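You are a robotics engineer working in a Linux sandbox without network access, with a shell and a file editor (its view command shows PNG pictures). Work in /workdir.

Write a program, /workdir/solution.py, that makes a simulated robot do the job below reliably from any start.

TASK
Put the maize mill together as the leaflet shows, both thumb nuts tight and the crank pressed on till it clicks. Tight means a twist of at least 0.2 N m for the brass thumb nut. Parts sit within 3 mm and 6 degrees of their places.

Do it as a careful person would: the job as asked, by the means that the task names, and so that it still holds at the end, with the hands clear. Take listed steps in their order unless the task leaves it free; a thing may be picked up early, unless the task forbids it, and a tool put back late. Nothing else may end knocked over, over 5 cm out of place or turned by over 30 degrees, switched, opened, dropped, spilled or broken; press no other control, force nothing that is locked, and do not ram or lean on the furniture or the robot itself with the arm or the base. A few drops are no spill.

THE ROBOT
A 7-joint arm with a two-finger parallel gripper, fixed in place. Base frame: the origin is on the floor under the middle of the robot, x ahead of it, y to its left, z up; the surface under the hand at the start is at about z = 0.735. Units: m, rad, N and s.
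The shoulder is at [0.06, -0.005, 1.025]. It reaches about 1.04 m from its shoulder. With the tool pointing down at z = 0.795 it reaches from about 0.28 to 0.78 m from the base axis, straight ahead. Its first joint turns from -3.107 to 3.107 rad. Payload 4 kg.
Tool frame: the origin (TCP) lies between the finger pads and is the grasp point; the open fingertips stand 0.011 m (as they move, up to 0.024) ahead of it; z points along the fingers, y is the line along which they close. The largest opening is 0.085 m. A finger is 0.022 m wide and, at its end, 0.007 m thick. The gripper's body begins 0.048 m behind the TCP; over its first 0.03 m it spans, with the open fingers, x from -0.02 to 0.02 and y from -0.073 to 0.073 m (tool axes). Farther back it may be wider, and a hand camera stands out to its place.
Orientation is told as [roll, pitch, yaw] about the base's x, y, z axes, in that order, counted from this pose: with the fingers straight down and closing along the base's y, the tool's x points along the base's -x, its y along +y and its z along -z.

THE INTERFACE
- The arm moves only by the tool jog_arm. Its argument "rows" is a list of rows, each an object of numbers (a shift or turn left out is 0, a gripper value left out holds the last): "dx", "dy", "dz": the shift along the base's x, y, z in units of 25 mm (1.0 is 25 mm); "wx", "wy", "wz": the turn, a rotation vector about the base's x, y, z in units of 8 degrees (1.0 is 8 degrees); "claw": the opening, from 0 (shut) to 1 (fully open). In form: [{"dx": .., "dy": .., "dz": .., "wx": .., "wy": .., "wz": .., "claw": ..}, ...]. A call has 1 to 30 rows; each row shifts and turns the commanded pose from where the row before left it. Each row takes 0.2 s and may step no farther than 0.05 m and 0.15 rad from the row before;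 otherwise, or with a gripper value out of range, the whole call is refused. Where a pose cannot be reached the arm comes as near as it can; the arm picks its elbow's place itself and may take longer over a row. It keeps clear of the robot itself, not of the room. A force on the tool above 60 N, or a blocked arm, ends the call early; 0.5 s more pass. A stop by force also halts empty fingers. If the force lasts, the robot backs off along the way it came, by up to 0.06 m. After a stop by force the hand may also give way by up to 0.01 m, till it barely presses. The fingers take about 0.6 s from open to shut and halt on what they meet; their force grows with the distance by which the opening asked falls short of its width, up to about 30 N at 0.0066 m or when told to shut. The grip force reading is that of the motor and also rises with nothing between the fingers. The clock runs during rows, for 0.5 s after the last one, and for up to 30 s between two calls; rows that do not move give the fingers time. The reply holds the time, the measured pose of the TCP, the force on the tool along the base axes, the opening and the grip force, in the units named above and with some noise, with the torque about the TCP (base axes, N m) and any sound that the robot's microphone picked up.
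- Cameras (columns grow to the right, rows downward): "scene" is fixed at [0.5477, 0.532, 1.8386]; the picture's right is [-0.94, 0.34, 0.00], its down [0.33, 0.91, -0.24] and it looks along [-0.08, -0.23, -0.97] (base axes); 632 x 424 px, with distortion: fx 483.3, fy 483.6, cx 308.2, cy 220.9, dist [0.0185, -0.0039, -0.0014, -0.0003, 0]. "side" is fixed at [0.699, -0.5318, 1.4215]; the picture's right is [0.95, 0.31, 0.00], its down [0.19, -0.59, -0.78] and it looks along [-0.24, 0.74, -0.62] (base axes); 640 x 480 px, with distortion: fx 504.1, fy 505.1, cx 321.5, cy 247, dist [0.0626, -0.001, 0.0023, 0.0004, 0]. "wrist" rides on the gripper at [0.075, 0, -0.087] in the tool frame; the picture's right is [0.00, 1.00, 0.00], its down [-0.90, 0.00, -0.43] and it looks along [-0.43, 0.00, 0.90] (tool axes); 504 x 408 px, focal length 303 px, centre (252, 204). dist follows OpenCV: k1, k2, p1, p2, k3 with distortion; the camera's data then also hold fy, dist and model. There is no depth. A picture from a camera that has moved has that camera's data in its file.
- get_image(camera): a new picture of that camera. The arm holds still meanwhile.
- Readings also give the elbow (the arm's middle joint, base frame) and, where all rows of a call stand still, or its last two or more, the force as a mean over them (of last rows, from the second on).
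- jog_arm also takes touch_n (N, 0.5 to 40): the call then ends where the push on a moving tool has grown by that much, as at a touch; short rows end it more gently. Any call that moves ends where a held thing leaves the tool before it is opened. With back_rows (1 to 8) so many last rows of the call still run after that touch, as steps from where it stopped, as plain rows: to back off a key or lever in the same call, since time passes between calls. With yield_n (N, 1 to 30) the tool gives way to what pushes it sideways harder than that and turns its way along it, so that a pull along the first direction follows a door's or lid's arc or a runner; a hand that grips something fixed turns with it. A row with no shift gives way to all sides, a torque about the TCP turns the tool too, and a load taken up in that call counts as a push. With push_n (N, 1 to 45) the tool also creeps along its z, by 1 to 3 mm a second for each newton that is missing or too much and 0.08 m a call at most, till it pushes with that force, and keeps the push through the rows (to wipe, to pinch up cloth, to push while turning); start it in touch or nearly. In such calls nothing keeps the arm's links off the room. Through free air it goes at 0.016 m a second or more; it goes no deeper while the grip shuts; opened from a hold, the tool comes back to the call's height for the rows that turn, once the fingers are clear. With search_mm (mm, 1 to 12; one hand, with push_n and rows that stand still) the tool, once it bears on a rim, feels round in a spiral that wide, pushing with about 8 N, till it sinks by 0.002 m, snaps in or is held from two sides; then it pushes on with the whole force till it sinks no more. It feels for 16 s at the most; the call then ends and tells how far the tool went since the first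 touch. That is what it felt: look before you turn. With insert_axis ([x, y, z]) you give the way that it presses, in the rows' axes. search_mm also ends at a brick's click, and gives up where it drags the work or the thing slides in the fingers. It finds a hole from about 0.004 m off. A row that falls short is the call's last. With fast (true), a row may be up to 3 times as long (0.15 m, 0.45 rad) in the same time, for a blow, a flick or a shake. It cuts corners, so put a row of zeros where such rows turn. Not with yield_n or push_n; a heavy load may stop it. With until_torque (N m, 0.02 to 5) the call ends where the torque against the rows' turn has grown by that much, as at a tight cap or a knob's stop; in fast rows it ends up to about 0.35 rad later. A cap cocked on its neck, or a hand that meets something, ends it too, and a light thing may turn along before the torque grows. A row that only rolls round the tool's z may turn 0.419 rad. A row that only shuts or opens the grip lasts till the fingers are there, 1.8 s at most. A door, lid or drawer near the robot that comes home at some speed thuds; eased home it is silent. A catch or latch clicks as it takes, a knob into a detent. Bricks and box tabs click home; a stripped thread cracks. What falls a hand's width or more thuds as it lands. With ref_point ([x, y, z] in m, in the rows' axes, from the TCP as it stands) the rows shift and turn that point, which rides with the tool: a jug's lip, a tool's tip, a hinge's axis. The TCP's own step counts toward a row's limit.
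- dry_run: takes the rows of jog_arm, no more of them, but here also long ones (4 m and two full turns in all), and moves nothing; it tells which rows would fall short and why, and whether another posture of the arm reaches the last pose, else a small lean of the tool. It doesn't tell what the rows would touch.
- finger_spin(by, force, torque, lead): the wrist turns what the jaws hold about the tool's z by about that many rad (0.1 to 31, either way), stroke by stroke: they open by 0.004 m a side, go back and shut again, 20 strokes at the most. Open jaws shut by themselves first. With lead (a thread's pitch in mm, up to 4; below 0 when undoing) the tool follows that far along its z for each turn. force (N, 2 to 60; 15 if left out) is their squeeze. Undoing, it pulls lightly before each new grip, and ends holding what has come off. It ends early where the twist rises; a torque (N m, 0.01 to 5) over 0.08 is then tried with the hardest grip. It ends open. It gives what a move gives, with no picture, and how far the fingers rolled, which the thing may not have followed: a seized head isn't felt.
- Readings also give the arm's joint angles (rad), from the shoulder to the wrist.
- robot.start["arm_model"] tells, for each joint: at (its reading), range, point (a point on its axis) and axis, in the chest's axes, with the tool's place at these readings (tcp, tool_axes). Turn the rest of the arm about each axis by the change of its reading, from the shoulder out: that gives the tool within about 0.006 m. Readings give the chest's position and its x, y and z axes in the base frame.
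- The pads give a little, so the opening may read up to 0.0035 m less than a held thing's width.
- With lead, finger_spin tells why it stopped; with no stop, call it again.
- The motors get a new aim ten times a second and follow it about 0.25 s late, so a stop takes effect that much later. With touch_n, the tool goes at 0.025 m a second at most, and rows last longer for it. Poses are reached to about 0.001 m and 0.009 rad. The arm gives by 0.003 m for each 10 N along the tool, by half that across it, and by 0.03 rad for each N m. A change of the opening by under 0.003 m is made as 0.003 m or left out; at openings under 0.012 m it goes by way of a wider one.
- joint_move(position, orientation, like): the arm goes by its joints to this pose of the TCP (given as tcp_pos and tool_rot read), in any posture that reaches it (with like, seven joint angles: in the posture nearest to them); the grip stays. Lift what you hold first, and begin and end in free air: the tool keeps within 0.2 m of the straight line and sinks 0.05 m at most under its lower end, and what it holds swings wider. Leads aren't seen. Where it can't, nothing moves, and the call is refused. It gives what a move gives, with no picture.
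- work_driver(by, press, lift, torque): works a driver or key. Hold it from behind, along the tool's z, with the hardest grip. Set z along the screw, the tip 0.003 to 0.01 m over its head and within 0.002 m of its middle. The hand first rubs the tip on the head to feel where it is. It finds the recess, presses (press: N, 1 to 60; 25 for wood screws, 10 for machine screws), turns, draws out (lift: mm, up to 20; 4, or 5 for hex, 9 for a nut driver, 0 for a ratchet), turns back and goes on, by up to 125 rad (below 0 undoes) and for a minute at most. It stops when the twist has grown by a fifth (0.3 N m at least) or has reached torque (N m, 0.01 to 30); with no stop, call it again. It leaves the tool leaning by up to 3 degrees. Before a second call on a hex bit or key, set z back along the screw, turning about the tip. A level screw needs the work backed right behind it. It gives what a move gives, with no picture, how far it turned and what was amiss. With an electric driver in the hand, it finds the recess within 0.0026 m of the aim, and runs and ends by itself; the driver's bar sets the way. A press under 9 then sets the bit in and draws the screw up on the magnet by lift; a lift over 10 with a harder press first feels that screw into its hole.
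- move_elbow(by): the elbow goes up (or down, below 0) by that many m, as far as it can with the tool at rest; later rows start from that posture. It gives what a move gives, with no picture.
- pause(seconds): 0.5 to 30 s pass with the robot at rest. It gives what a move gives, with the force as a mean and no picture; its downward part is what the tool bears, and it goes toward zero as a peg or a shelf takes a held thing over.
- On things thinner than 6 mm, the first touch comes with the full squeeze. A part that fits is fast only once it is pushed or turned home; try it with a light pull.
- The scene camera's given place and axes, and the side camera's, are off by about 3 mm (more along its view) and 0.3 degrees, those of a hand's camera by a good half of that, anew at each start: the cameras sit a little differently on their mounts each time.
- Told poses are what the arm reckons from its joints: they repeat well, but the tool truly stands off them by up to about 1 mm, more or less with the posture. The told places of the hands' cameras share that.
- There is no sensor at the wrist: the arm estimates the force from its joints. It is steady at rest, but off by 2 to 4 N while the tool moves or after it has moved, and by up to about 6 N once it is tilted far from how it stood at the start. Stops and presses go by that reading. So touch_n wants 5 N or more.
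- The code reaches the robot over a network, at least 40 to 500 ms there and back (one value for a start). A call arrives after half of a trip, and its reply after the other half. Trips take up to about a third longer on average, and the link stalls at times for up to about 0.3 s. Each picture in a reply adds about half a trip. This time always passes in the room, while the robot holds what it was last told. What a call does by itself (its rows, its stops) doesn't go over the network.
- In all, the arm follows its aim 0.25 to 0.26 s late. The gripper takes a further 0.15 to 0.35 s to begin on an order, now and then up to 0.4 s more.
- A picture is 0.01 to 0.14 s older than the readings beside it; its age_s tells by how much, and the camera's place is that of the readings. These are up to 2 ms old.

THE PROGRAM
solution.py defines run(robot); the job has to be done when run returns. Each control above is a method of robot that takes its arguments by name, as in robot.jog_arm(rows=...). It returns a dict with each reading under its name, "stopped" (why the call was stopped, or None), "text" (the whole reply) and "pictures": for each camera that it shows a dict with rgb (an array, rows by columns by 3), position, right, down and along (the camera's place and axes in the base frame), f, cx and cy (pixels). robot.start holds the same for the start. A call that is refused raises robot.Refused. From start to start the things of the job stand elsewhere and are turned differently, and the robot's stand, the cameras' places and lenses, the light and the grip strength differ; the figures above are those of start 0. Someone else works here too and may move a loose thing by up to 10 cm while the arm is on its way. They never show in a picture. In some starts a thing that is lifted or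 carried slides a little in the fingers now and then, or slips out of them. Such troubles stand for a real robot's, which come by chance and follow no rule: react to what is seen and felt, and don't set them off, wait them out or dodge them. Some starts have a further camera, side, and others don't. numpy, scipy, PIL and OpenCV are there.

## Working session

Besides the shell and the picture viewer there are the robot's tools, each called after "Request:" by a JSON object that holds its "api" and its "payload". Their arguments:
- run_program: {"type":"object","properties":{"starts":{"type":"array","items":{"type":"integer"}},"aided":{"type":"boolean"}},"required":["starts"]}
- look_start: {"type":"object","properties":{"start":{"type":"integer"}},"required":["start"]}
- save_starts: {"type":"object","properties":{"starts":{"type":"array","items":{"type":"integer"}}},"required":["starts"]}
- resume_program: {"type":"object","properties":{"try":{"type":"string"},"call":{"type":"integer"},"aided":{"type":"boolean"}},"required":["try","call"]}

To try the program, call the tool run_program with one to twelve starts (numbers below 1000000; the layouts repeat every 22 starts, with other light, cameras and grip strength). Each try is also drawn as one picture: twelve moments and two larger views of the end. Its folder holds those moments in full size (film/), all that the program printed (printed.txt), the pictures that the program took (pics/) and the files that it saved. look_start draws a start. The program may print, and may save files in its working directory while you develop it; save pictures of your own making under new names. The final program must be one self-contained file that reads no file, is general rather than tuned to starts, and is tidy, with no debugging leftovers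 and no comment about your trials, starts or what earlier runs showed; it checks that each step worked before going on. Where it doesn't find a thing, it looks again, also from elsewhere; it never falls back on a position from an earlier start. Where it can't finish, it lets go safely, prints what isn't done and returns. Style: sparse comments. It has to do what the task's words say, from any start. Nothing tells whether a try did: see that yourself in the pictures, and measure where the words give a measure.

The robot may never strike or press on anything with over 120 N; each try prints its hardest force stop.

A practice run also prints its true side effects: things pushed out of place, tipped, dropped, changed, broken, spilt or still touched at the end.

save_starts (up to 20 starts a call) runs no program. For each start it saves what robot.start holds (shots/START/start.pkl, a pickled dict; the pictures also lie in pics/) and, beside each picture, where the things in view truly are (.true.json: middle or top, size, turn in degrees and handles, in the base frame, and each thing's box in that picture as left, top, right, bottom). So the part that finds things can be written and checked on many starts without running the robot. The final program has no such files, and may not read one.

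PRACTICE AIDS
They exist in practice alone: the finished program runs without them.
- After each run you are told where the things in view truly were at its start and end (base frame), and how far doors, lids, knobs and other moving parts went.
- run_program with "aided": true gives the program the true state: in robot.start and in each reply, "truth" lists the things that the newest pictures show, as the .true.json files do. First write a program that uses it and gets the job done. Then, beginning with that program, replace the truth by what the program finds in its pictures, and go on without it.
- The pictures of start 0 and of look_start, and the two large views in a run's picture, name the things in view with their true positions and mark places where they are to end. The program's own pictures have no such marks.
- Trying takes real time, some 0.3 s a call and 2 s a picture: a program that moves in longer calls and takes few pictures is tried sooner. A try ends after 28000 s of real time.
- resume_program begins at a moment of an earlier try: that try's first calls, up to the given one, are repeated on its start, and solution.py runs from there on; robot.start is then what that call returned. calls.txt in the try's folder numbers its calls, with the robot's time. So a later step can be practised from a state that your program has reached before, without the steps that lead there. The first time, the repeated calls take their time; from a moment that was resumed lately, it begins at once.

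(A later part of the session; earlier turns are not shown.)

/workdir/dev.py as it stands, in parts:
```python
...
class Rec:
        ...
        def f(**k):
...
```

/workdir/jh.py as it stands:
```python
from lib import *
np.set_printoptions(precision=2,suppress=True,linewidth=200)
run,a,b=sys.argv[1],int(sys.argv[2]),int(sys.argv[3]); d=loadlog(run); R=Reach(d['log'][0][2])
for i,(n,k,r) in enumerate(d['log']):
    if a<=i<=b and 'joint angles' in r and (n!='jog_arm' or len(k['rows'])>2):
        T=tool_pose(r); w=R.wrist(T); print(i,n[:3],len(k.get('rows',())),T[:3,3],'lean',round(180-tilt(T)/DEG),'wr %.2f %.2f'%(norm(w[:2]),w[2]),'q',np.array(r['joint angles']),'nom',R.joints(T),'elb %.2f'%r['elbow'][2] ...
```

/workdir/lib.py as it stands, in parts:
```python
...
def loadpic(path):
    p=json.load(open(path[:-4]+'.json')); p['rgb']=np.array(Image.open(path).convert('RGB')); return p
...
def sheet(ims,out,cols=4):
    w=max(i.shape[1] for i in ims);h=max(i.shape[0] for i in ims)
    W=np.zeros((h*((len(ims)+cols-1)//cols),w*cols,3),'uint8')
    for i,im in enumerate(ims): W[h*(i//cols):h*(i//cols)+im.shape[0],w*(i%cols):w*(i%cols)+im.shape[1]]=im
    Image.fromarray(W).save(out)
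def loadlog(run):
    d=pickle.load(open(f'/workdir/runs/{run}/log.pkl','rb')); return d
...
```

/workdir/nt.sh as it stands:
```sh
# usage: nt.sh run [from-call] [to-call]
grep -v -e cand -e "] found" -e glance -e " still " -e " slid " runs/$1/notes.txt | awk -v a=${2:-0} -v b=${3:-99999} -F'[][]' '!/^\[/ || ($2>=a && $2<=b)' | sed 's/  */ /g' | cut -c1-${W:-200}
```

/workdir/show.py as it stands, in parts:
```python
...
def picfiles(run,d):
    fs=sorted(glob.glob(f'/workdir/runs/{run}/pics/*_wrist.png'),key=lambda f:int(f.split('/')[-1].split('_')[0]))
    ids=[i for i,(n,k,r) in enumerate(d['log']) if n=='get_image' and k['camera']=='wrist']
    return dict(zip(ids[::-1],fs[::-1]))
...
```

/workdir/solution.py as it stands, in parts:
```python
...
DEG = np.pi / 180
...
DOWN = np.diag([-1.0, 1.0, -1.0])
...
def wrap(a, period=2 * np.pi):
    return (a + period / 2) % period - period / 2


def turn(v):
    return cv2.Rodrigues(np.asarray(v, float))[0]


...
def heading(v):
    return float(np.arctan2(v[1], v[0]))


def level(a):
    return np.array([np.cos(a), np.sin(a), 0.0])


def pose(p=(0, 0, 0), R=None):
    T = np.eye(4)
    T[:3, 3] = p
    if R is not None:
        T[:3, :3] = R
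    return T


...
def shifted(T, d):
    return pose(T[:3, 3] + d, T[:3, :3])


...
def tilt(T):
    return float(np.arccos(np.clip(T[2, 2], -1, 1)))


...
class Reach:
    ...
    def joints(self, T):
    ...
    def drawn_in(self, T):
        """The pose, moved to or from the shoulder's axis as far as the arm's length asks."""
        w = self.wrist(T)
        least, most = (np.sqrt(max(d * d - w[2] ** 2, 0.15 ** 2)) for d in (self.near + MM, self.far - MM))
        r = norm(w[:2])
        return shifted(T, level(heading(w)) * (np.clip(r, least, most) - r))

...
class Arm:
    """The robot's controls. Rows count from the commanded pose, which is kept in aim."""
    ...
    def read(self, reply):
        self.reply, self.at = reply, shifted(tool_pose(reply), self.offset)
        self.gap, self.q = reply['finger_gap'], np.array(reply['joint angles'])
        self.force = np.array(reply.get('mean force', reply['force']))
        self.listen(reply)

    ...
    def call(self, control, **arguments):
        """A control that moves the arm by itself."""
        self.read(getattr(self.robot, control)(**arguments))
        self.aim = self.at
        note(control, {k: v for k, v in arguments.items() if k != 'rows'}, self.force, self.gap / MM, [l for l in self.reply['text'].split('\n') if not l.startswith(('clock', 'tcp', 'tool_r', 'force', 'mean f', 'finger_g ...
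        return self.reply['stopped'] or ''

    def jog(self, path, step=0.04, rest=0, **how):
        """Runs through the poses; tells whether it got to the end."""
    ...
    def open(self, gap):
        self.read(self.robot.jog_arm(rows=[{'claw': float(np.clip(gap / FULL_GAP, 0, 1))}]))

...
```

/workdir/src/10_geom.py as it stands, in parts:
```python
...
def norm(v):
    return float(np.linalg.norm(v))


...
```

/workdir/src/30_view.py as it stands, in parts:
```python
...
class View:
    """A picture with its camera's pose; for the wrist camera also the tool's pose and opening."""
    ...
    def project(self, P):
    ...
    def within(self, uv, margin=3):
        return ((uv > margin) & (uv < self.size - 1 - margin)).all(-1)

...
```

View /workdir/start0/pics/000_side.png

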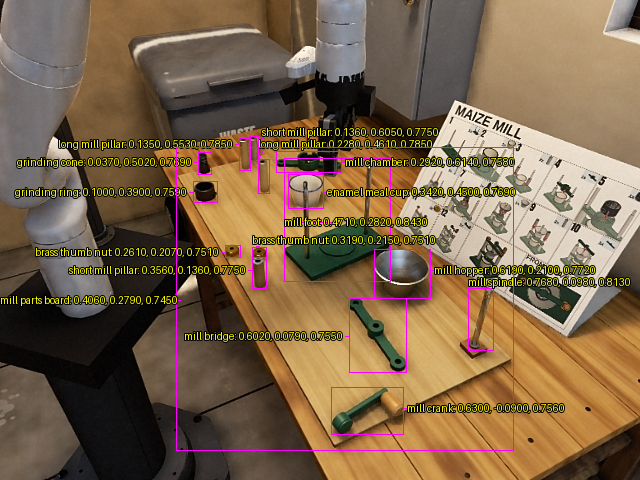

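```bash
cd /workdir; python jh.py 014_start115 20 66 | cut -c1-190; W=150 sh nt.sh 014_start115 22 66; python jh.py 014_start118 22 78| cut -c1-190;  W=150 sh nt.sh 014_start118 22 78
```

```text
21 jog 9 [0.59 0.33 1.  ] lean 25 wr 0.53 0.25 q [ 1.06  0.62  0.65  1.35 -0.15  0.91 -0.52] nom [ 0.71  0.57  0.    1.33  0.35  0.94 -0.89] elb 1.37
24 jog 30 [ 0.38 -0.3   0.85] lean 35 wr 0.44 0.08 q [-0.92  0.67  0.37  1.86 -0.93  1.12  2.26] nom [-1.17  0.65  0.    1.86 -0.75  0.96  2.11] elb 1.35
25 jog 7 [ 0.33 -0.43  0.82] lean 45 wr 0.54 0.01 q [-1.26  0.95  0.31  1.49 -0.98  1.36  2.54] nom [-1.43  0.93  0.    1.5  -0.79  1.2   2.42] elb 1.27
27 jog 6 [ 0.37 -0.51  0.82] lean 45 wr 0.63 0.02 q [-1.24  1.1   0.31  1.09 -1.    1.48  2.31] nom [-1.38  1.08  0.    1.11 -0.76  1.34  2.22] elb 1.21
29 jog 5 [ 0.37 -0.46  0.8 ] lean 45 wr 0.58 -0.01 q [-1.21  1.05  0.28  1.34 -1.02  1.34  2.45] nom [-1.36  1.03  0.    1.35 -0.82  1.19  2.35] elb 1.23
34 jog 8 [ 0.39 -0.45  0.77] lean 45 wr 0.57 -0.04 q [-1.18  1.08  0.28  1.36 -1.06  1.29  2.48] nom [-1.33  1.06  0.    1.38 -0.85  1.14  2.38] elb 1.22
36 jog 5 [ 0.39 -0.45  0.79] lean 45 wr 0.57 -0.02 q [-1.18  1.04  0.28  1.37 -1.04  1.31  2.46] nom [-1.33  1.03  0.    1.38 -0.84  1.16  2.36] elb 1.23
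40 jog 4 [ 0.39 -0.45  0.79] lean 45 wr 0.57 -0.02 q [-1.18  1.04  0.28  1.37 -1.04  1.31  2.45] nom [-1.33  1.03  0.    1.38 -0.84  1.16  2.36] elb 1.23
41 jog 30 [ 0.45 -0.32  0.8 ] lean 45 wr 0.42 -0.00 q [-0.83  0.85  0.45  1.95 -1.49  1.1   0.39] nom [-1.14  0.81  0.    1.96 -1.34  0.79  0.35] elb 1.30
42 jog 12 [ 0.47 -0.27  0.8 ] lean 47 wr 0.37 -0.01 q [-0.77  0.82  0.38  2.12 -1.7   1.04 -0.36] nom [-1.04  0.79  0.    2.13 -1.66  0.77 -0.31] elb 1.31
47 jog 12 [ 0.47 -0.28  0.77] lean 47 wr 0.37 -0.04 q [-0.79  0.9   0.37  2.12 -1.76  1.06 -0.27] nom [-1.05  0.87  0.    2.12 -1.73  0.79 -0.2 ] elb 1.28
49 jog 4 [ 0.45 -0.28  0.79] lean 47 wr 0.36 -0.02 q [-0.82  0.85  0.4   2.14 -1.68  1.07 -0.29] nom [-1.11  0.81  0.    2.15 -1.64  0.79 -0.24] elb 1.30
51 jog 30 [0.42 0.05 0.81] lean 28 wr 0.24 0.06 q [ 1.02  0.63  0.88  2.53 -2.48  0.29  2.71] nom [ 0.41  0.49  0.    2.51 -0.96 -0.4   1.15] elb 1.36
52 jog 18 [0.38 0.2  0.82] lean 42 wr 0.33 0.02 q [ 0.43  1.03 -1.07  2.24 -1.61 -1.59  3.06] nom [1.15 0.66 0.   2.26 1.31 0.77 0.07] elb 1.25
53 jog 3 [0.38 0.2  0.82] lean 42 wr 0.33 0.02 q [ 0.43  1.03 -1.07  2.24 -1.61 -1.59  3.06] nom [1.15 0.67 0.   2.26 1.31 0.77 0.07] elb 1.25
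56 jog 30 [0.52 0.33 1.  ] lean 0 wr 0.56 0.28 q [ 0.14  0.96 -1.31  1.08 -2.23 -1.66  1.95] nom [ 0.63  0.65  0.    1.1  -0.    1.4  -0.66] elb 1.27
58 jog 10 [0.51 0.15 1.  ] lean 0 wr 0.47 0.28 q [-0.36  0.88 -1.48  1.44 -2.26 -1.58  2.08] nom [ 0.33  0.43  0.    1.47 -0.    1.24 -0.35] elb 1.30
60 jog 10 [ 0.51 -0.03  1.  ] lean 0 wr 0.45 0.28 q [-0.81  0.92 -1.6   1.53 -2.23 -1.61  2.38] nom [-0.06  0.37  0.    1.57 -0.    1.2   0.04] elb 1.29
62 jog 10 [ 0.5  -0.21  1.  ] lean 0 wr 0.49 0.28 q [-1.09  1.01 -1.62  1.38 -2.12 -1.72  2.77] nom [-0.44  0.46  0.    1.42 -0.    1.26  0.41] elb 1.25
64 jog 10 [ 0.5  -0.35  1.  ] lean 0 wr 0.56 0.28 q [-1.11  1.27 -1.97  1.07 -1.66 -2.05  3.06] nom [-0.67  0.63  0.    1.12  0.    1.38  0.64] elb 1.16
66 jog 5 [ 0.5  -0.35  1.  ] lean 0 wr 0.56 0.29 q [-1.11  1.25 -1.96  1.06 -1.67 -2.06  3.06] nom [-0.67  0.63  0.    1.11  0.    1.4   0.63] elb 1.16
[22] mount 0.87 [-0.36 1.29 -2.9 ] [ 0.1 0.11 -0.11]
[22] PRELUDE nut 0 [ 0.49 -0.27 0.76]
[28] #0 measure nut 0.66 [0.66 0.72] 192 moved [ 0.03 0.24 -0.35 -0.01 -0.01 164.72]
[32] settled 1 [-0.02 0.09 -0.09] [-3.19 -0.08 -0.7 ]
[33] #1 measure nut 0.66 [0.67 0.69 0.68] 276 moved [ 0.07 0.19 -0.02 0. -0. -0.1 ]
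[34] settled 0 [-0.03 -0.41 0.39] [0. 0. 0.]
[35] gripped nut 26.80 27.20 37.10 [ 0.17 -0.64 -0.21]
[40] SECOND LOOK nut [0.29 0.33] [0.77 0.82]
[40] SLID nut 2 26.80
[40] #6 hold nut 0.74 [0.77 0.82] 146 moved [ 2.37 0.07 1. -0.04 2.03 0.03]
[43] #9 hold nut 0.57 [0.64] 75 moved [ 0.01 -0.09 -0.02 0.01 -0. -0. ]
[45] #12 hold nut 0.55 [0.62] 73 moved [ 0.03 -0. -0.02 0. -0. -0. ]
[46] settled 1 [0.62 0.1 0.11] [2.16 0.23 2.82]
[47] halted stopped in row 10: the force on the tool changed b [ 0.2 -1.3 1.5] [-0.79 0.9 0.37 2.12 -1.76 1.06 -0.27] [3.7 0.05 6.31]
[47] sink 7.60 False 13.23 [ 0.2 -1.3 1.5] [0.16 0. 0.18] 26.80
[49] PRELUDE nut 1 None
[49] PRELUDE ring 0 [ 0.44 -0.33 0.77]
[52] halted reach [ 0.1 -2. -0.2] [ 0.43 1.03 -1.07 2.24 -1.61 -1.59 3.06] [ 2.24 -22.02 -1.8 ]
[52] PRELUDE failed the arm was stopped on its way
[64] halted reach [ 0.6 0.8 -0.9] [-1.11 1.27 -1.97 1.07 -1.66 -2.05 3.06] [ 3.2 38.73 -0.74]
[64] GIVEN UP the arm was stopped on its way
[66] halted reach [ 1. 0.6 -2.3] [-1.11 1.25 -1.96 1.06 -1.67 -2.06 3.06] [ -0.8 1.4 -41.9]
[66] GIVEN UP the arm was stopped on its way
[66] cpu 37.98
23 jog 30 [0.72 0.34 0.83] lean 44 wr 0.71 0.02 q [ 0.86  1.28  0.37  0.62  0.44  1.24 -1.65] nom [ 0.77  1.29  0.    0.57  0.8   1.33 -1.74] elb 1.14
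26 jog 6 [0.68 0.26 0.84] lean 45 wr 0.63 0.03 q [ 0.91  1.07  0.4   1.13  0.52  1.   -1.81] nom [ 0.74  1.06  0.    1.09  0.88  1.15 -1.99] elb 1.22
28 jog 5 [0.73 0.27 0.8 ] lean 45 wr 0.68 -0.00 q [ 0.82  1.24  0.38  0.85  0.48  1.07 -1.74] nom [ 0.7   1.24  0.    0.81  0.86  1.2  -1.87] elb 1.16
33 jog 8 [0.74 0.26 0.77] lean 45 wr 0.68 -0.03 q [ 0.79  1.29  0.39  0.83  0.48  1.03 -1.74] nom [ 0.67  1.29  0.    0.79  0.88  1.16 -1.88] elb 1.14
37 jog 5 [0.74 0.26 0.79] lean 45 wr 0.68 -0.01 q [ 0.79  1.25  0.39  0.84  0.48  1.05 -1.72] nom [ 0.67  1.25  0.    0.8   0.87  1.17 -1.86] elb 1.15
41 jog 4 [0.74 0.26 0.79] lean 45 wr 0.68 -0.01 q [ 0.79  1.25  0.39  0.84  0.48  1.05 -1.72] nom [ 0.67  1.25  0.    0.8   0.87  1.17 -1.86] elb 1.15
43 jog 22 [0.51 0.19 0.8 ] lean 45 wr 0.38 -0.00 q [-0.65  1.06 -0.92  2.08 -0.23  0.05 -1.53] nom [-0.03  0.78  0.    2.1  -1.62  0.75 -0.37] elb 1.24
48 jog 12 [0.51 0.19 0.77] lean 45 wr 0.38 -0.03 q [-0.63  1.14 -0.89  2.08 -0.21 -0.01 -1.5 ] nom [-0.03  0.86  0.    2.09 -1.7   0.75 -0.26] elb 1.21
50 jog 4 [0.5  0.17 0.79] lean 45 wr 0.37 -0.01 q [-0.7   1.08 -0.91  2.1  -0.22  0.05 -1.49] nom [-0.08  0.8   0.    2.12 -1.61  0.76 -0.31] elb 1.23
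53 jog 30 [0.24 0.39 0.86] lean 39 wr 0.24 0.07 q [ 0.74  0.48 -0.45  2.51 -0.21 -0.5  -0.65] nom [ 1.09  0.43  0.    2.51  0.19 -0.48 -1.09] elb 1.40
54 jog 15 [0.1  0.5  0.83] lean 45 wr 0.30 0.02 q [ 1.62  0.66 -0.09  2.37 -0.58 -0.71  0.15] nom [ 1.68  0.66  0.    2.35 -0.54 -0.67  0.09] elb 1.36
56 jog 6 [0.18 0.47 0.83] lean 45 wr 0.27 0.02 q [ 1.3   0.65 -0.11  2.46 -0.23 -0.76  0.09] nom [ 1.38  0.65  0.    2.44 -0.17 -0.73  0.01] elb 1.36
58 jog 5 [0.15 0.51 0.82] lean 45 wr 0.31 0.01 q [ 1.45  0.7  -0.09  2.34 -0.4  -0.7   0.13] nom [ 1.52  0.7   0.    2.32 -0.35 -0.67  0.05] elb 1.35
64 jog 8 [0.16 0.53 0.78] lean 45 wr 0.33 -0.03 q [ 1.45  0.83 -0.07  2.27 -0.35 -0.77  0.09] nom [ 1.5   0.83  0.    2.26 -0.31 -0.73  0.02] elb 1.31
66 jog 5 [0.16 0.53 0.8 ] lean 45 wr 0.33 -0.01 q [ 1.45  0.77 -0.07  2.28 -0.36 -0.71  0.1 ] nom [ 1.5   0.77  0.    2.26 -0.32 -0.68  0.04] elb 1.33
69 jog 30 [0.14 0.52 0.81] lean 43 wr 0.39 0.01 q [ 1.98  0.75  0.29  2.07 -1.46 -0.46  3.06] nom [ 1.76  0.74  0.    2.05  1.69  0.64 -0.02] elb 1.33
70 jog 3 [0.14 0.52 0.81] lean 43 wr 0.39 0.02 q [ 1.98  0.75  0.29  2.07 -1.47 -0.46  3.06] nom [ 1.76  0.74  0.    2.05  1.69  0.64 -0.03] elb 1.33
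72 jog 30 [0.15 0.52 0.82] lean 42 wr 0.50 0.03 q [ 1.93  0.84  0.18  1.68 -2.3  -0.86  1.68] nom [ 1.81  0.85  0.    1.65  0.97  0.96 -1.54] elb 1.30
73 jog 13 [0.15 0.53 0.82] lean 45 wr 0.55 0.01 q [ 1.91  0.94  0.16  1.5  -2.4  -1.06  0.86] nom [ 1.81  0.94  0.    1.48  0.86  1.14 -2.35] elb 1.27
74 jog 26 [0.15 0.53 0.78] lean 45 wr 0.54 -0.03 q [ 1.88  1.01  0.11  1.51 -2.33 -1.02  0.76] nom [ 1.81  1.01  0.    1.49  0.89  1.08 -2.43] elb 1.25
76 jog 4 [0.12 0.53 0.8 ] lean 45 wr 0.55 -0.01 q [ 1.9   0.97  0.09  1.49 -2.35 -1.09  0.77] nom [ 1.85  0.98  0.    1.47  0.85  1.14 -2.4 ] elb 1.26
78 jog 5 [0.13 0.53 0.85] lean 45 wr 0.55 0.04 q [ 1.9   0.88  0.08  1.48 -2.38 -1.16  0.84] nom [ 1.85  0.89  0.    1.46  0.82  1.2  -2.32] elb 1.29
[27] #0 measure nut 0.65 [0.7 0.67] 191 moved [-0.02 -0.1 0.33 -0.01 0.01 0.94]
[31] settled 1 [0.04 0.43 0.65] [-0.02 -1.85 -1.68]
[32] #1 measure nut 0.65 [0.69 0.67 0.66] 279 moved [ 0.08 0.09 0.13 -0. -0.01 0.54]
[35] settled 2 [ 0.37 -0.08 -0.02] [-1.71 0.32 -1.41]
[36] gripped nut 27.20 27.20 36.70 [ 1.32 0.87 -1.54]
[41] SECOND LOOK nut [0.7 0.72] [0.75 0.76]
[41] #6 hold nut 0.67 [0.7 0.72] 152 moved [ 0.66 0.17 0.46 -0.03 0.07 -0.06]
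[44] #9 hold nut 0.59 [0.67] 77 moved [ 0.01 -0.08 -0.01 0.01 -0. -0.02]
[46] #12 hold nut 0.57 [0.64] 76 moved [ 0.08 -0.04 0.01 0. 0.01 -0.03]
[47] settled 1 [0.62 0.38 0.26] [-1.92 3.29 -2.45]
[48] halted stopped in row 9: the force on the tool changed by [ 0.9 0. -1.1] [-0.63 1.14 -0.89 2.08 -0.21 -0.01 -1.5 ] [ 0.23 -2.52 5.47]
[48] sink 7.60 False 13.36 [ 0.9 0. -1.1] [0.11 0. 0.04] 27.20
[50] PRELUDE nut 1 None
[50] PRELUDE ring 0 [0.17 0.53 0.77]
[57] #13 measure ring 0.79 [0.8 0.81] 465 moved [ 0.53 -0.05 -0.33 0. -0.04 -0.39]
[62] settled 2 [-0.19 0.74 -0.18] [-3.08 -1.36 2.65]
[63] #14 measure ring 0.78 [0.8 0.8 0.78] 675 moved [-0.02 0.1 -0.12 -0.11 0.01 0.13]
[64] settled 0 [ 0.28 -0.02 0.38] [0. 0. 0.]
[65] gripped ring 46.40 47.00 36.90 [-0.27 1.65 -1.63]
[67] #17 hold ring 0.71 [0.75] 189 moved [-0.03 -0.11 0.33 0.05 -0.01 -0. ]
[69] halted reach [ 0.1 1.2 -3.6] [ 1.98 0.75 0.29 2.07 -1.46 -0.46 3.06] [5.42 2.95 2.21]
[69] PRELUDE failed the arm was stopped on its way
[71] halted reach [ 0. 1.1 -3.6] [ 1.98 0.75 0.29 2.07 -1.47 -0.46 3.06] [ 0. 0. -5.81]
[71] GIVEN UP the arm was stopped on its way
[74] halted stopped in row 24: the force on the tool changed b [-0.6 -0.4 -2.2] [ 1.88 1.01 0.11 1.51 -2.33 -1.02 0.76] [ 1.02 -0.44 10.66]
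[74] sink -10.00 False -0.12 [-0.6 -0.4 -2.2] [ 0.2 -0.43 -0.02] 46.40
[78] cpu 40.02
```

```bash
cd /workdir; rm -f stress.off; mv stress stress.off; cp solution.py sol_keep.py; cat > exp3.py <<'E'
def note(*a): pass
def run(robot):
    np.set_printoptions(precision=2, suppress=True, linewidth=200)
    st = dict(robot.start)
    if 'arm_model' not in st:
        import pickle
        s0 = pickle.load(open('/workdir/runs/014_start115/log.pkl','rb'))['log'][0][2]
        st['arm_model'] = s0['arm_model']
    class R: pass
    r = R(); r.start = st; r.jog_arm = robot.jog_arm; r.joint_move = robot.joint_move
    arm = Arm(r); reach = arm.reach
    def tell(s): print(s, 'p', arm.at[:3,3], 'lean', round(180 - tilt(arm.at)/DEG), 'q', arm.q, 'nom', reach.joints(arm.at), 'clock', arm.reply['clock'])
    def jm(T, like):
        try:
            arm.call('joint_move', position=T[:3,3].tolist(), orientation=Rotation.from_matrix(T[:3,:3] @ DOWN.T).as_euler('xyz').tolist(), like=list(map(float, like)))
            print('   ', [l for l in arm.reply['text'].split('\n') if not l.startswith(('clock', 'tcp', 'tool_r', 'force', 'mean f', 'finger_g', 'joint a', 'elbow', 'chest', 'ft_', 'grasp'))])
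        except robot.Refused as e:
            print('    refused', e)
        tell('jm')
    tell('start')
    up = shifted(arm.aim, Z * (1.12 - arm.aim[2,3]))
    print(arm.jog([reach.drawn_in(up)], 0.03)); tell('up')
    h = heading(arm.at[:3,3] - reach.shoulder)
    p = reach.shoulder * [1,1,0] + 0.42 * level(h) + 1.12 * Z
    print(arm.jog([reach.drawn_in(pose(p, arm.aim[:3,:3]))], 0.03)); tell('in')
    T = pose(p, turn(Z * h) @ turn(np.pi * Z) @ DOWN)
    jm(T, reach.joints(T))
    q = reach.joints(T)
    # flips on purpose
    jm(T, q + [0,0,0,0,2.9,-2*q[5],2.9])
    jm(T, q)
    jm(T, [q[0] - np.sign(q[0]) * np.pi, -q[1], 2.9, *q[3:]])
    jm(T, q)
    U = pose(p, turn(Z * h) @ turn(-50*DEG*Y) @ turn(np.pi * Z) @ DOWN); q = reach.joints(U)
    jm(U, q)
    jm(U, q + [0,0,0,0,2.9,-2*q[5],2.9])
    jm(T, reach.joints(T))
    U = T @ pose(R=turn(Z*2.7)); jm(U, reach.joints(U))
    U = T @ pose(R=turn(-Z*2.7)); jm(U, reach.joints(U))
E
cat src/[0-4]*.py exp3.py > solution.py; python -c "import solution"; sed -n 50,56p runs/014_start115/calls.txt | cut -c1-150
```

```text
50 113.3 s jog_arm
51 120.0 s jog_arm
52 125.4 s jog_arm
53 126.7 s jog_arm
54 127.6 s jog_arm
55 128.4 s jog_arm
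56 135.0 s jog_arm
```

Request:
{"api": "run_program", "payload": {"starts": [116]}}

```text
start 116: the program ran to its end; ended at 64 s after 12 calls; force stops 0; side effects: none; picture: runs/015_start116/film.png
truly, at the start (base frame, m): mill foot middle [0.469, 0.021, 0.843], turned -128.0 degrees; enamel meal cup middle [0.633, 0.106, 0.769], turned 95.0 degrees; mill chamber middle [0.723, 0.313, 0.757], turned 160.0 degrees; grinding ring middle [0.384, 0.303, 0.759], turned 103.0 degrees; mill spindle middle [0.663, -0.365, 0.813], turned -90.0 degrees; grinding cone middle [0.378, 0.437, 0.769], turned 92.0 degrees; mill hopper middle [0.677, -0.047, 0.772], turned 179.0 degrees; mill bridge middle [0.569, -0.272, 0.755], turned -8.0 degrees; short mill pillar middle [0.354, 0.388, 0.766], turned 74.0 degrees; long mill pillar middle [0.543, 0.275, 0.785], turned -90.0 degrees; short mill pillar middle [0.374, 0.186, 0.775], turned 26.0 degrees; long mill pillar middle [0.543, 0.405, 0.785], turned -90.0 degrees; mill crank middle [0.575, -0.146, 0.756], turned 10.0 degrees; brass thumb nut middle [0.358, -0.139, 0.744], turned -87.0 degrees; brass thumb nut middle [0.697, -0.262, 0.751], turned 158.0 degrees; mill parts board middle [0.538, 0.02, 0.745], turned -90.0 degrees
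truly, at the end (base frame, m): mill foot middle [0.469, 0.021, 0.843], turned -128.0 degrees; enamel meal cup middle [0.633, 0.106, 0.769], turned 95.0 degrees; mill chamber middle [0.723, 0.313, 0.757], turned 160.0 degrees; grinding ring middle [0.384, 0.303, 0.759], turned 103.0 degrees; mill spindle middle [0.663, -0.365, 0.813], turned -90.0 degrees; grinding cone middle [0.378, 0.437, 0.769], turned 92.0 degrees; mill hopper middle [0.677, -0.047, 0.772], turned 179.0 degrees; mill bridge middle [0.569, -0.272, 0.755], turned -8.0 degrees; short mill pillar middle [0.354, 0.388, 0.766], turned 74.0 degrees; long mill pillar middle [0.543, 0.275, 0.785], turned -90.0 degrees; short mill pillar middle [0.374, 0.186, 0.775], turned 26.0 degrees; long mill pillar middle [0.543, 0.405, 0.785], turned -90.0 degrees; mill crank middle [0.575, -0.146, 0.756], turned 10.0 degrees; brass thumb nut middle [0.358, -0.139, 0.744], turned -87.0 degrees; brass thumb nut middle [0.697, -0.262, 0.751], turned 158.0 degrees; mill parts board middle [0.538, 0.02, 0.745], turned -90.0 degrees
start p [ 0.46 -0.03  1.08] lean 0 q [ 2.14 -0.75  1.38  1.53  0.75  1.73  2.46] nom [-0.09  0.2   0.    1.51 -0.    1.42 -3.05] clock 0.0
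True
up p [ 0.46 -0.03  1.12] lean 0 q [ 2.16 -0.71  1.36  1.42  0.72  1.82  2.5 ] nom [-0.09  0.19  0.    1.4  -0.    1.54 -3.05] clock 1.1
True
in p [ 0.48 -0.04  1.12] lean 0 q [ 2.24 -0.74  1.42  1.33  0.76  1.85  2.53] nom [-0.09  0.26  0.    1.32 -0.    1.57 -3.05] clock 2.2
    []
jm p [ 0.48 -0.04  1.12] lean 0 q [-0.09  0.26 -0.01  1.31  0.    1.57 -0.  ] nom [-0.09  0.25  0.    1.33 -0.    1.56  0.  ] clock 10.4
    []
jm p [ 0.48 -0.04  1.12] lean 0 q [-0.09  0.26 -0.01  1.31  0.    1.57 -0.  ] nom [-0.09  0.25  0.    1.33 -0.    1.56  0.  ] clock 11.4
    []
jm p [ 0.48 -0.04  1.12] lean 0 q [-0.09  0.26 -0.01  1.31  0.    1.57 -0.  ] nom [-0.09  0.25  0.    1.33 -0.    1.56  0.  ] clock 12.5
    []
jm p [ 0.48 -0.04  1.12] lean 0 q [ 2.77 -0.27  2.82  1.32  0.09  1.56 -0.03] nom [-0.09  0.25  0.    1.33  0.    1.56 -0.  ] clock 20.6
    []
jm p [ 0.48 -0.04  1.12] lean 0 q [-0.08  0.26  0.01  1.31  0.    1.56 -0.  ] nom [-0.09  0.25  0.    1.33  0.    1.56  0.  ] clock 28.9
    []
jm p [ 0.48 -0.04  1.12] lean 50 q [-0.09 -0.26 -0.01  2.19  0.01  0.34 -0.01] nom [-0.09 -0.27  0.    2.2  -0.01  0.34  0.01] clock 33.4
    []
jm p [ 0.48 -0.04  1.12] lean 50 q [-0.09 -0.25 -0.01  2.19  0.01  0.34 -0.01] nom [-0.1  -0.27  0.    2.2  -0.02  0.34  0.02] clock 34.5
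    []
jm p [ 0.48 -0.04  1.12] lean 0 q [-0.08  0.26  0.02  1.31 -0.01  1.57  0.01] nom [-0.09  0.25  0.    1.33 -0.    1.56  0.  ] clock 39.0
    []
jm p [ 0.48 -0.04  1.12] lean 0 q [-0.07  0.27  0.03  1.31 -0.01  1.57 -2.69] nom [-0.09  0.26  0.    1.32  0.    1.57 -2.7 ] clock 47.8
    []
jm p [ 0.48 -0.04  1.12] lean 0 q [-0.1   0.27 -0.02  1.31  0.    1.57  2.69] nom [-0.09  0.26  0.    1.32 -0.    1.57  2.7 ] clock 64.2
```

```bash
cd /workdir; python - <<'E'
s=open('exp3.py').read()
s=s[:s.index("    q = reach.joints(T)\n    # flips")]+'''    q = reach.joints(T)
    U = pose(p, turn(Z * h) @ turn(-30*DEG*Y) @ turn(np.pi * Z) @ DOWN); jm(U, reach.joints(U))
    U = pose(p, turn(Z * h) @ turn(-60*DEG*Y) @ turn(np.pi * Z) @ DOWN); jm(U, reach.joints(U))
    U = pose(p, turn(Z * h) @ turn(45*DEG*X) @ turn(2.5 * Z) @ DOWN); q = reach.joints(U); jm(U, q)
    jm(U, [*q[:4], wrap(q[4] + np.pi), -q[5], wrap(q[6] + np.pi)])
    jm(U, q)
    jm(U, [*q[:4], wrap(q[4] + np.pi), -q[5], wrap(q[6] + np.pi)])
    jm(T, reach.joints(T))
'''
open('exp3.py','w').write(s)
E
cat src/[0-4]*.py exp3.py > solution.py; python -c "import solution"
```

```text
(no output)
```

Request:
{"api": "resume_program", "payload": {"try": "014_start115", "call": 64}}

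```text
start 115: the program ran to its end; ended at 204 s after 10 calls; force stops 0; side effects: none; picture: runs/016_start115/film.png
truly, at the start (base frame, m): mill foot middle [0.535, -0.013, 0.843], turned 90.0 degrees; enamel meal cup middle [0.709, 0.051, 0.769], turned -174.0 degrees; mill chamber middle [0.687, 0.315, 0.758], turned 161.0 degrees; grinding ring middle [0.458, 0.238, 0.759], turned 81.0 degrees; mill spindle middle [0.657, -0.419, 0.813], turned -91.0 degrees; grinding cone middle [0.438, 0.393, 0.769], turned -27.0 degrees; mill hopper middle [0.637, -0.234, 0.772], turned -91.0 degrees; mill bridge middle [0.528, -0.362, 0.755], turned -152.0 degrees; short mill pillar middle [0.477, 0.158, 0.775], turned 17.0 degrees; long mill pillar middle [0.553, 0.223, 0.785], turned -91.0 degrees; short mill pillar middle [0.627, -0.011, 0.775], turned 86.0 degrees; long mill pillar middle [0.556, 0.353, 0.785], turned -91.0 degrees; mill crank middle [0.348, -0.029, 0.756], turned 84.0 degrees; brass thumb nut middle [0.403, -0.444, 0.751], turned -97.0 degrees; brass thumb nut middle [0.396, -0.256, 0.751], turned -59.0 degrees
truly, at the end (base frame, m): mill foot middle [0.535, -0.013, 0.843], turned 90.0 degrees; enamel meal cup middle [0.709, 0.051, 0.769], turned -174.0 degrees; mill chamber middle [0.687, 0.315, 0.758], turned 161.0 degrees; grinding ring middle [0.458, 0.238, 0.759], turned 81.0 degrees; mill spindle middle [0.657, -0.419, 0.813], turned -91.0 degrees; grinding cone middle [0.438, 0.393, 0.769], turned -27.0 degrees; mill hopper middle [0.637, -0.234, 0.772], turned -91.0 degrees; mill bridge middle [0.528, -0.362, 0.755], turned -152.0 degrees; short mill pillar middle [0.477, 0.158, 0.775], turned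 17.0 degrees; long mill pillar middle [0.553, 0.223, 0.785], turned -91.0 degrees; short mill pillar middle [0.627, -0.011, 0.775], turned 86.0 degrees; long mill pillar middle [0.556, 0.353, 0.785], turned -91.0 degrees; mill crank middle [0.348, -0.029, 0.756], turned 84.0 degrees; brass thumb nut middle [0.487, -0.27, 0.757], turned 103.0 degrees; brass thumb nut middle [0.396, -0.256, 0.751], turned -59.0 degrees
truly, parts that move: meter cupboard door turns from 0 (shut) to 105 (open) degrees: 0 at the start, 0 to 0 on the way, 0 at the end
start p [ 0.5  -0.35  1.  ] lean 0 q [-1.11  1.27 -1.97  1.07 -1.66 -2.05  3.06] nom [-0.67  0.63  0.    1.12  0.    1.38  0.64] clock 146.3
False
up p [ 0.5  -0.35  1.01] lean 1 q [-1.11  1.25 -1.97  1.07 -1.67 -2.06  3.06] nom [-0.67  0.62  0.    1.11  0.    1.4   0.63] clock 147.2
True
in p [ 0.39 -0.27  1.12] lean 1 q [-1.38  0.87 -1.87  1.29 -2.22 -1.96  2.95] nom [-0.67  0.25  0.    1.34  0.    1.55  0.63] clock 149.0
    refused it found no way there; nothing moved
jm p [ 0.39 -0.27  1.12] lean 1 q [-1.38  0.87 -1.87  1.29 -2.22 -1.96  2.95] nom [-0.67  0.25  0.    1.34  0.    1.55  0.63] clock 149.0
    []
jm p [ 0.39 -0.27  1.12] lean 30 q [-0.66 -0.1   0.02  1.84 -0.01  0.87  0.02] nom [-0.67 -0.11  0.    1.85 -0.    0.87  0.  ] clock 171.6
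    refused it found no way there; nothing moved
jm p [ 0.39 -0.27  1.12] lean 30 q [-0.66 -0.1   0.02  1.84 -0.01  0.87  0.02] nom [-0.67 -0.11  0.    1.85 -0.    0.87  0.  ] clock 171.6
    []
jm p [ 0.39 -0.27  1.12] lean 45 q [-1.14  0.42  0.02  1.37 -0.69  1.74 -0.13] nom [-1.15  0.41  0.    1.39 -0.68  1.73 -0.13] clock 175.1
    refused it found no way there; nothing moved
jm p [ 0.39 -0.27  1.12] lean 45 q [-1.14  0.42  0.02  1.37 -0.69  1.74 -0.13] nom [-1.15  0.41  0.    1.39 -0.68  1.73 -0.13] clock 175.1
    []
jm p [ 0.39 -0.27  1.12] lean 45 q [-1.14  0.42  0.02  1.37 -0.69  1.74 -0.13] nom [-1.15  0.41  0.    1.39 -0.68  1.73 -0.13] clock 176.1
    []
jm p [ 0.39 -0.27  1.12] lean 45 q [-1.14  0.42  0.02  1.37  2.45 -1.74  3.01] nom [-1.15  0.41  0.    1.39 -0.68  1.73 -0.13] clock 191.0
    []
jm p [ 0.39 -0.27  1.12] lean 0 q [-0.68  0.27  0.    1.31  0.    1.57  0.01] nom [-0.67  0.26  0.    1.32  0.    1.56  0.  ] clock 203.5
```

```bash
cd /workdir; cp sol_keep.py solution.py; for r in 111 113 120 121 126 129; do echo == $r; grep -E 'DROP|TROUBLE|SOUND|STEP|PRELUDE|PLAN' runs/014_start$r/notes.txt | grep -v 'STEP' | awk '!/is to be seen/ || c++<1' | cut -c1-130 | sed 's/  */ /g' | tail -12; done
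```

```text
== 111
[93] PRELUDE hopper 0 [ 0.64 -0.14 0.77]
[166] PLAN cup 0 True 3.09 lean 10.71 from [0.4 0.28 0.77] 0.36 to [0.51 0.13 0.76] 0.00
[211] PLAN short pillar -1 True 6.26 lean 46.05 from [0.37 0.16 0.78] 0.06 to [0.44 0.13 0.76] 0.00
[251] PLAN short pillar 1 True 6.78 lean 46.01 from [0.59 0.23 0.78] 0.04 to [0.59 0.14 0.76] 0.00
[294] PLAN chamber 0 True 7.10 lean 14.92 from [0.67 0.46 0.76] 0.10 to [0.51 0.14 0.82] 0.00
[331] TROUBLE the chamber is not seen in the fingers
[380] PLAN chamber 0 True 4.80 lean 0.00 from [0.62 0.3 0.76] 0.00 to [0.51 0.13 0.82] 0.00
[385] TROUBLE the chamber is not where it was
[432] PLAN chamber 0 True 4.85 lean 0.20 from [0.62 0.31 0.76] 0.20 to [0.51 0.13 0.82] 0.00
[449] DROP at row 10 [0.4746, 0.1667, 0.9932]
[449] TROUBLE the chamber slipped out of the fingers
[499] TROUBLE no chamber is to be seen
== 113
[315] PLAN spindle 0 True 4.77 lean 15.07 from [ 0.72 -0.33 0.81] 0.11 to [0.58 0.09 0.82] 0.00
[355] PLAN cone 0 True 6.04 lean 34.98 from [0.49 0.49 0.77] 0.04 to [0.58 0.09 0.84] 0.00
[393] PLAN hopper 0 True 3.50 lean 32.14 from [ 0.71 -0.25 0.77] 0.10 to [0.58 0.09 0.85] 0.00
[437] PLAN long pillar -1 True 4.66 lean 0.08 from [0.61 0.31 0.78] 0.08 to [0.52 0.04 0.83] 0.00
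[452] DROP at row 9 [0.5094, 0.1052, 1.0294]
[452] TROUBLE the long pillar slipped out of the fingers
[502] PLAN long pillar -1 True 4.89 lean 14.98 from [0.61 0.44 0.78] 0.03 to [0.52 0.04 0.83] 0.00
[544] PLAN long pillar 1 True 5.59 lean 14.96 from [0.54 0.16 0.79] 0.05 to [0.64 0.13 0.83] 0.00
[590] PLAN bridge 0 True 5.73 lean 0.17 from [ 0.59 -0.22 0.76] 0.17 to [0.58 0.09 0.92] 0.00
[608] DROP at row 13 [0.5587, 0.049, 1.0]
[608] TROUBLE the bridge slipped out of the fingers
[658] TROUBLE no bridge is to be seen
== 120
[536] PLAN short pillar 1 False 6.73 lean 0.22 from [0.24 0.54 0.75] 89.98 to [0.31 0.6 0.75] 90.00
[559] PLAN short pillar 1 False 9.40 lean 30.00 from [0.3 0.57 0.75] 90.00 to [0.57 0.07 0.74] 0.00
[584] PLAN short pillar 1 True 6.01 lean 46.00 from [0.57 0.07 0.78] 0.00 to [0.5 0.35 0.76] 0.00
[624] PLAN chamber 0 False 4.50 lean 0.01 from [0.49 0.49 0.76] 0.01 to [0.53 0.17 0.74] 0.00
[651] PLAN chamber 0 True 4.82 lean 0.00 from [0.53 0.17 0.76] 0.00 to [0.45 0.41 0.82] 0.00
[698] PLAN ring 0 True 6.36 lean 0.08 from [0.19 0.53 0.76] 0.08 to [0.45 0.41 0.83] 0.00
[745] PLAN spindle 0 True 5.12 lean 14.88 from [0.8 0.21 0.81] 0.15 to [0.45 0.41 0.82] 0.00
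[784] PLAN cone 0 True 7.02 lean 34.98 from [0.09 0.64 0.77] 0.02 to [0.45 0.41 0.84] 0.00
[825] PLAN hopper 0 True 4.16 lean 42.38 from [0.28 0.44 0.78] 68.57 to [0.45 0.41 0.85] 0.00
[842] DROP at row 13 [0.3671, 0.4166, 1.0334]
[842] TROUBLE the hopper slipped out of the fingers
[892] TROUBLE no hopper is to be seen
== 121
[399] PLAN chamber 0 True 7.06 lean 14.96 from [0.29 0.75 0.76] 0.04 to [0.45 0.48 0.82] 0.00
[439] PLAN ring 0 False 6.71 lean 59.93 from [0.12 0.57 0.76] 179.92 to [0.44 0.31 0.77] 90.00
[457] DROP at row 3 [0.2416, 0.4723, 0.8092]
[457] TROUBLE the ring slipped out of the fingers
[483] PLAN ring 0 False 6.87 lean 44.94 from [0.16 0.54 0.76] 179.94 to [0.23 0.48 0.77] 90.00
[509] PLAN ring 0 False 6.75 lean 46.92 from [0.24 0.46 0.77] 90.00 to [0.17 0.53 0.74] 0.00
[534] PLAN ring 0 True 6.18 lean 0.00 from [0.17 0.53 0.76] 0.00 to [0.45 0.48 0.83] 0.00
[552] DROP at row 11 [0.404, 0.4645, 0.9219]
[552] TROUBLE the ring slipped out of the fingers
[601] TROUBLE no ring is to be seen
[686] TROUBLE the arm was stopped on its way
[915] TROUBLE the arm was stopped on its way
== 126
[412] DROP at row 4 [0.5866, 0.2282, 0.9294]
[412] TROUBLE the long pillar slipped out of the fingers
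[437] PLAN long pillar 1 False 9.61 lean 30.47 from [0.59 0.27 0.75] 89.97 to [0.51 0.22 0.74] 0.00
[460] PLAN long pillar 1 True 4.67 lean 0.00 from [0.51 0.22 0.79] 0.00 to [ 0.62 -0.06 0.83] 0.00
[503] PLAN bridge 0 True 5.87 lean 0.11 from [ 0.55 -0.26 0.75] 0.11 to [ 0.57 -0.01 0.92] 0.00
[546] PLAN nut -1 True 6.96 lean 0.02 from [ 0.46 -0.19 0.75] 0.02 to [0.52 0.05 0.93] 0.00
[590] PLAN nut 1 True 7.10 lean 0.00 from [0.39 0.01 0.75] 0.00 to [ 0.62 -0.06 0.93] 0.00
[631] PLAN crank 0 False 7.09 lean 33.69 from [ 0.37 -0.29 0.76] 90.48 to [0.41 0.3 0.74] 0.00
[647] DROP at row 11 [0.3912, 0.0244, 0.8375]
[647] TROUBLE the crank slipped out of the fingers
[695] TROUBLE no crank is to be seen
[919] TROUBLE the arm was stopped on its way
== 129
[21] PRELUDE nut 0 [0.52 0.19 0.76]
[46] PRELUDE nut 1 [0.55 0.1 0.76]
[52] PRELUDE nut 1 None
[52] PRELUDE hopper 0 [0.51 0.31 0.77]
[125] PLAN cup 0 True 3.01 lean 10.76 from [0.25 0.4 0.77] 0.39 to [0.39 0.36 0.76] 0.00
[166] PLAN short pillar -1 True 6.42 lean 45.95 from [0.14 0.43 0.77] 0.07 to [0.35 0.3 0.76] 0.00
[184] DROP at row 4 [0.1862, 0.4029, 0.8625]
[184] TROUBLE the short pillar slipped out of the fingers
[235] PLAN short pillar -1 True 6.52 lean 45.98 from [0.48 0.53 0.78] 0.03 to [0.35 0.3 0.76] 0.00
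[282] TROUBLE no short pillar is to be seen
```

```bash
cd /workdir; W=170 sh nt.sh 014_start111 294 386 | grep -v stock; grep -n "chamber" runs/014_start111/notes.txt | grep -E 'still|slid' | cut -c1-150 | head -12
```

```text
[294] STEP 3 clock 526.40 cpu 89.79
[294] PLAN chamber 0 True 7.10 lean 14.92 from [0.67 0.46 0.76] 0.10 to [0.51 0.14 0.82] 0.00
[299] #114 measure chamber 0.72 [0.74 0.72] 1261 moved [ 0.86 0.54 0.45 -0.11 0.1 0.04]
[304] settled 2 [ 0.16 -0.6 -0.34] [ 1.01 2.62 -0.1 ]
[305] #115 measure chamber 0.69 [0.74 0.68 0.65] 1868 moved [ 0.23 -0.02 0.03 0. 0.02 -0.09]
[310] settled 3 [0.5 0.27 0.11] [0. 0. 0.]
[311] gripped chamber 60.10 60.00 31.40 [ 1.81 -0.73 -0.42]
[313] #118 hold chamber 0.66 [0.67] 571 moved [ 0.62 -0.03 0.07 0.07 0.06 0.14]
[318] #119 mill foot 0.78 [0.82 0.76] 733 moved [-0.38 -0.24 0.2 -0.02 -0.02 0.04]
[323] SECOND LOOK chamber [0.33 0.33] [0.47 0.47]
[323] SLID chamber 4 59.20
[323] #124 hold chamber 0.49 [0.51 0.5 0.47 0.47] 2288 moved [-3.04 -0. 2.02 -0.36 0.2 1.51]
[325] #127 hold chamber 0.47 [0.47 0.48] 1144 moved [-0.02 -0.01 0.03 0.01 0.01 -0.03]
[325] #128 mill foot 0.80 [0.81 0.75 0.89 0.88] 1115 moved [-0.32 -0.1 0.06 0.01 -0. 0.01]
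[326] settled 1 [-0.1 0.15 -0.22] [ 4.25 -1.37 -2.16]
[327] halted stopped in row 7: the force on the tool changed by [ 1.1 -0.2 -1.8] [ 0.96 0.44 0.75 1.7 -0.09 0.97 -0.94] [ 1.69 1.04 22.23]
[327] sink 177.00 False 197.42 [ 1.1 -0.2 -1.8] [0.17 0.16 0.24] 59.20
[328] #131 hold chamber 0.47 [0.47] 573 moved [ 0.11 -0.04 -0.12 0.03 -0.07 0.09]
[329] jog_arm {'push_n': 10, 'search_mm': 4, 'insert_axis': [0, 0, -1]} [ 1.07 -0.71 1.32] 58.00 ['ft_torque: [0.29, 0.04, 0.19]', 'grasp_force: 25.5', 'the tool went sin
[329] searched 117.60
[330] halted stopped in row 4: the force on the tool changed by [-0.3 -0.2 -2.7] [ 1.01 0.53 0.73 1.96 -0.12 0.53 -1.05] [-1.2 -0.4 27.1]
[330] sink 84.00 False 111.12 [-0.3 -0.2 -2.7] [ 0.24 -0.14 -0.13] 58.00
[331] TROUBLE the chamber is not seen in the fingers
[378] halted stopped in row 21: the force on the tool changed b [ 0.4 -0.4 -3.3] [ 0.3 0.89 -0.18 1.25 -0.08 0.85 0.99] [ 0.72 0.72 21.13]
[378] sink -10.00 False 54.06 [ 0.4 -0.4 -3.3] [ 0.31 -0.1 0.07] 58.00
[380] PLAN chamber 0 True 4.80 lean 0.00 from [0.62 0.3 0.76] 0.00 to [0.51 0.13 0.82] 0.00
[385] #154 measure chamber 0.23 [0.24 0.22] 1270 moved [-1.71 3.06 0.57 -0.01 0.02 1.5 ]
[385] TROUBLE the chamber is not where it was
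315:[313]   #116 still chamber 0.66 [0.67] 571 moved [ 0.62 -0.03  0.07  0.07  0.06  0.14]
316:[313]   #117  slid chamber 0.67 [0.68] 571 moved [ 0.71 -0.02  0.    0.07  0.1   0.13]
319:[320]   #120 still chamber 0.29 [0.29] 565 moved [-0.43 -0.11 -0.03  0.03 -0.04 -0.24]
320:[320]   #121  slid chamber 0.47 [0.47] 571 moved [-2.96  0.03  1.97 -0.34  0.25  1.27]
321:[323]   #122 still chamber 0.32 [0.33 0.33] 1134 moved [-1.45 -0.01  0.57  0.03  0.02  0.33]
322:[323]   #123  slid chamber 0.47 [0.47 0.47] 1142 moved [-3.04  0.02  2.01 -0.36  0.17  1.37]
326:[325]   #125 still chamber 0.47 [0.48] 572 moved [-0.01 -0.02  0.02  0.02  0.01 -0.03]
327:[325]   #126  slid chamber 0.47 [0.48] 573 moved [-0.   -0.03  0.03  0.05  0.06 -0.02]
333:[328]   #129 still chamber 0.47 [0.47] 573 moved [ 0.11 -0.04 -0.12  0.03 -0.07  0.09]
334:[328]   #130  slid chamber 0.47 [0.48] 567 moved [-0.12 -0.02 -0.05 -0.05 -0.6   0.33]
340:[331]   #132 still chamber 0.18 [0.18] 569 moved [-0.08 -0.11 -0.2   0.06 -0.   -0.41]
341:[331]   #133  slid chamber 0.21 [0.22] 532 moved [-0.9  -0.04 -2.54  0.09 -5.92 -0.56]
```

```bash
cd /workdir; python show.py 014_start111 118f 124:0f 124:3f 131f 133f p333 p379 154:0f
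```

```text
(no output)
```

View /workdir/v/a.png

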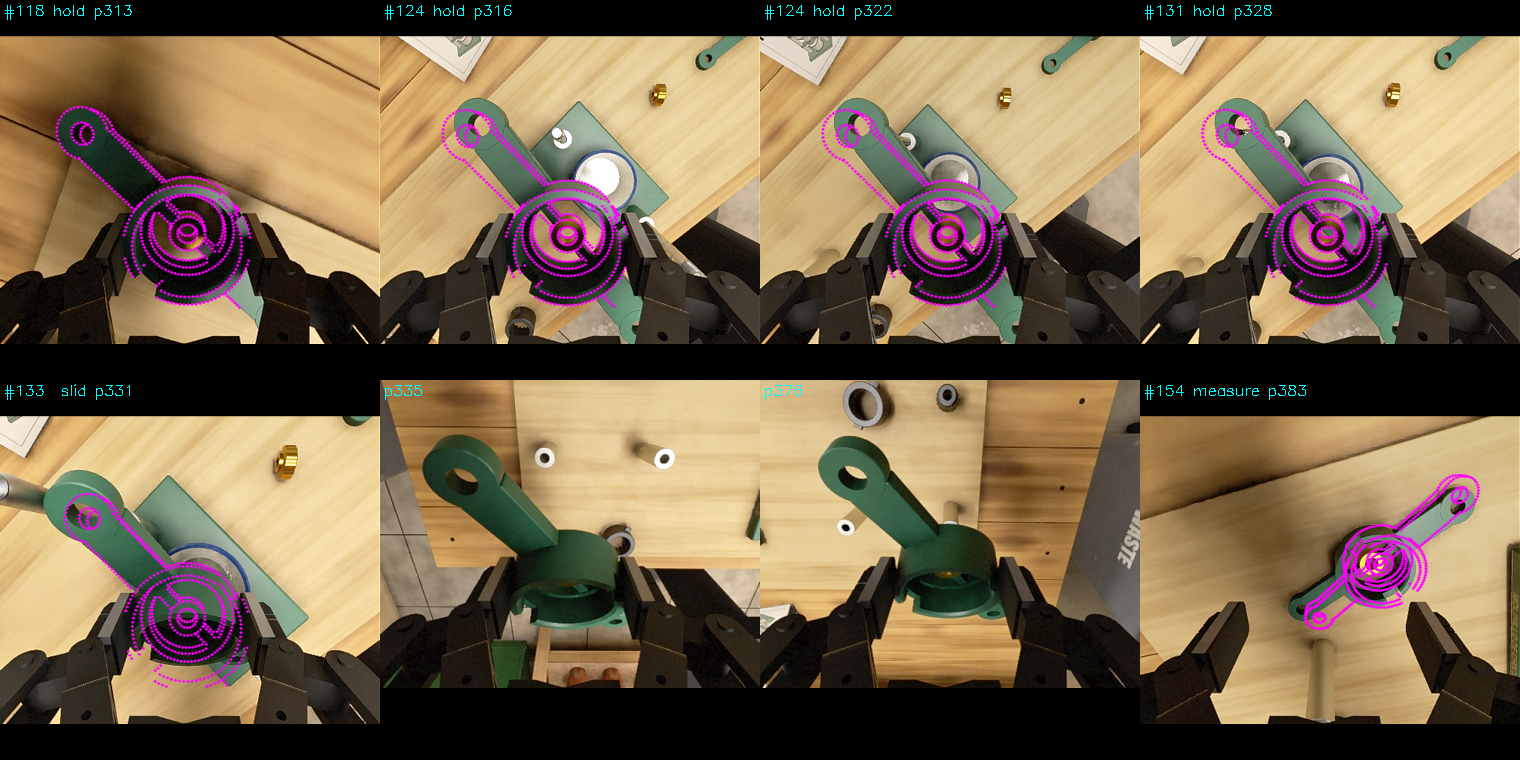

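```bash
cd /workdir; cat > near.py <<'E'
# usage: near.py run:fromcall:x,y,z ... : crops round a point from the pictures after a call
from lib import *
from show import picfiles
ims=[]
for a in sys.argv[1:]:
    run,c,p=a.split(':'); run='014_start'+run if run.isdigit() else run; d=loadlog(run); files=picfiles(run,d); P=np.array(eval(p))
    vs=[(i,View(loadpic(files[i]))) for i in sorted(files) if int(c)<i<int(c)+48]
    vs=[(i,v) for i,v in vs if v.within(v.project(P),70) and v.project(P)[1]<300]
    for i,v in [vs[int(k)] for k in np.linspace(0,len(vs)-1,4)]:
        u=v.project(P); h=.11*v.f[0]/norm(v.eye-P); s=190/h
        im=cv2.warpAffine((255*(v.rgb/255)**.7).astype('uint8'),np.array([[s,0,(h-u[0])*s],[0,s,(h-u[1])*s]]),(380,380),flags=cv2.INTER_CUBIC)
        cv2.putText(im,f'{run[-3:]} p{i}',(3,15),0,.5,(0,255,255),1); ims.append(im)
sheet(ims,'v/a.png',4)
E
python near.py 111:449:.516,.239,.774 113:608:.565,.009,.772 121:552:.37,.476,.776 120:842:.40,.623,.781
```

```text
(no output)
```

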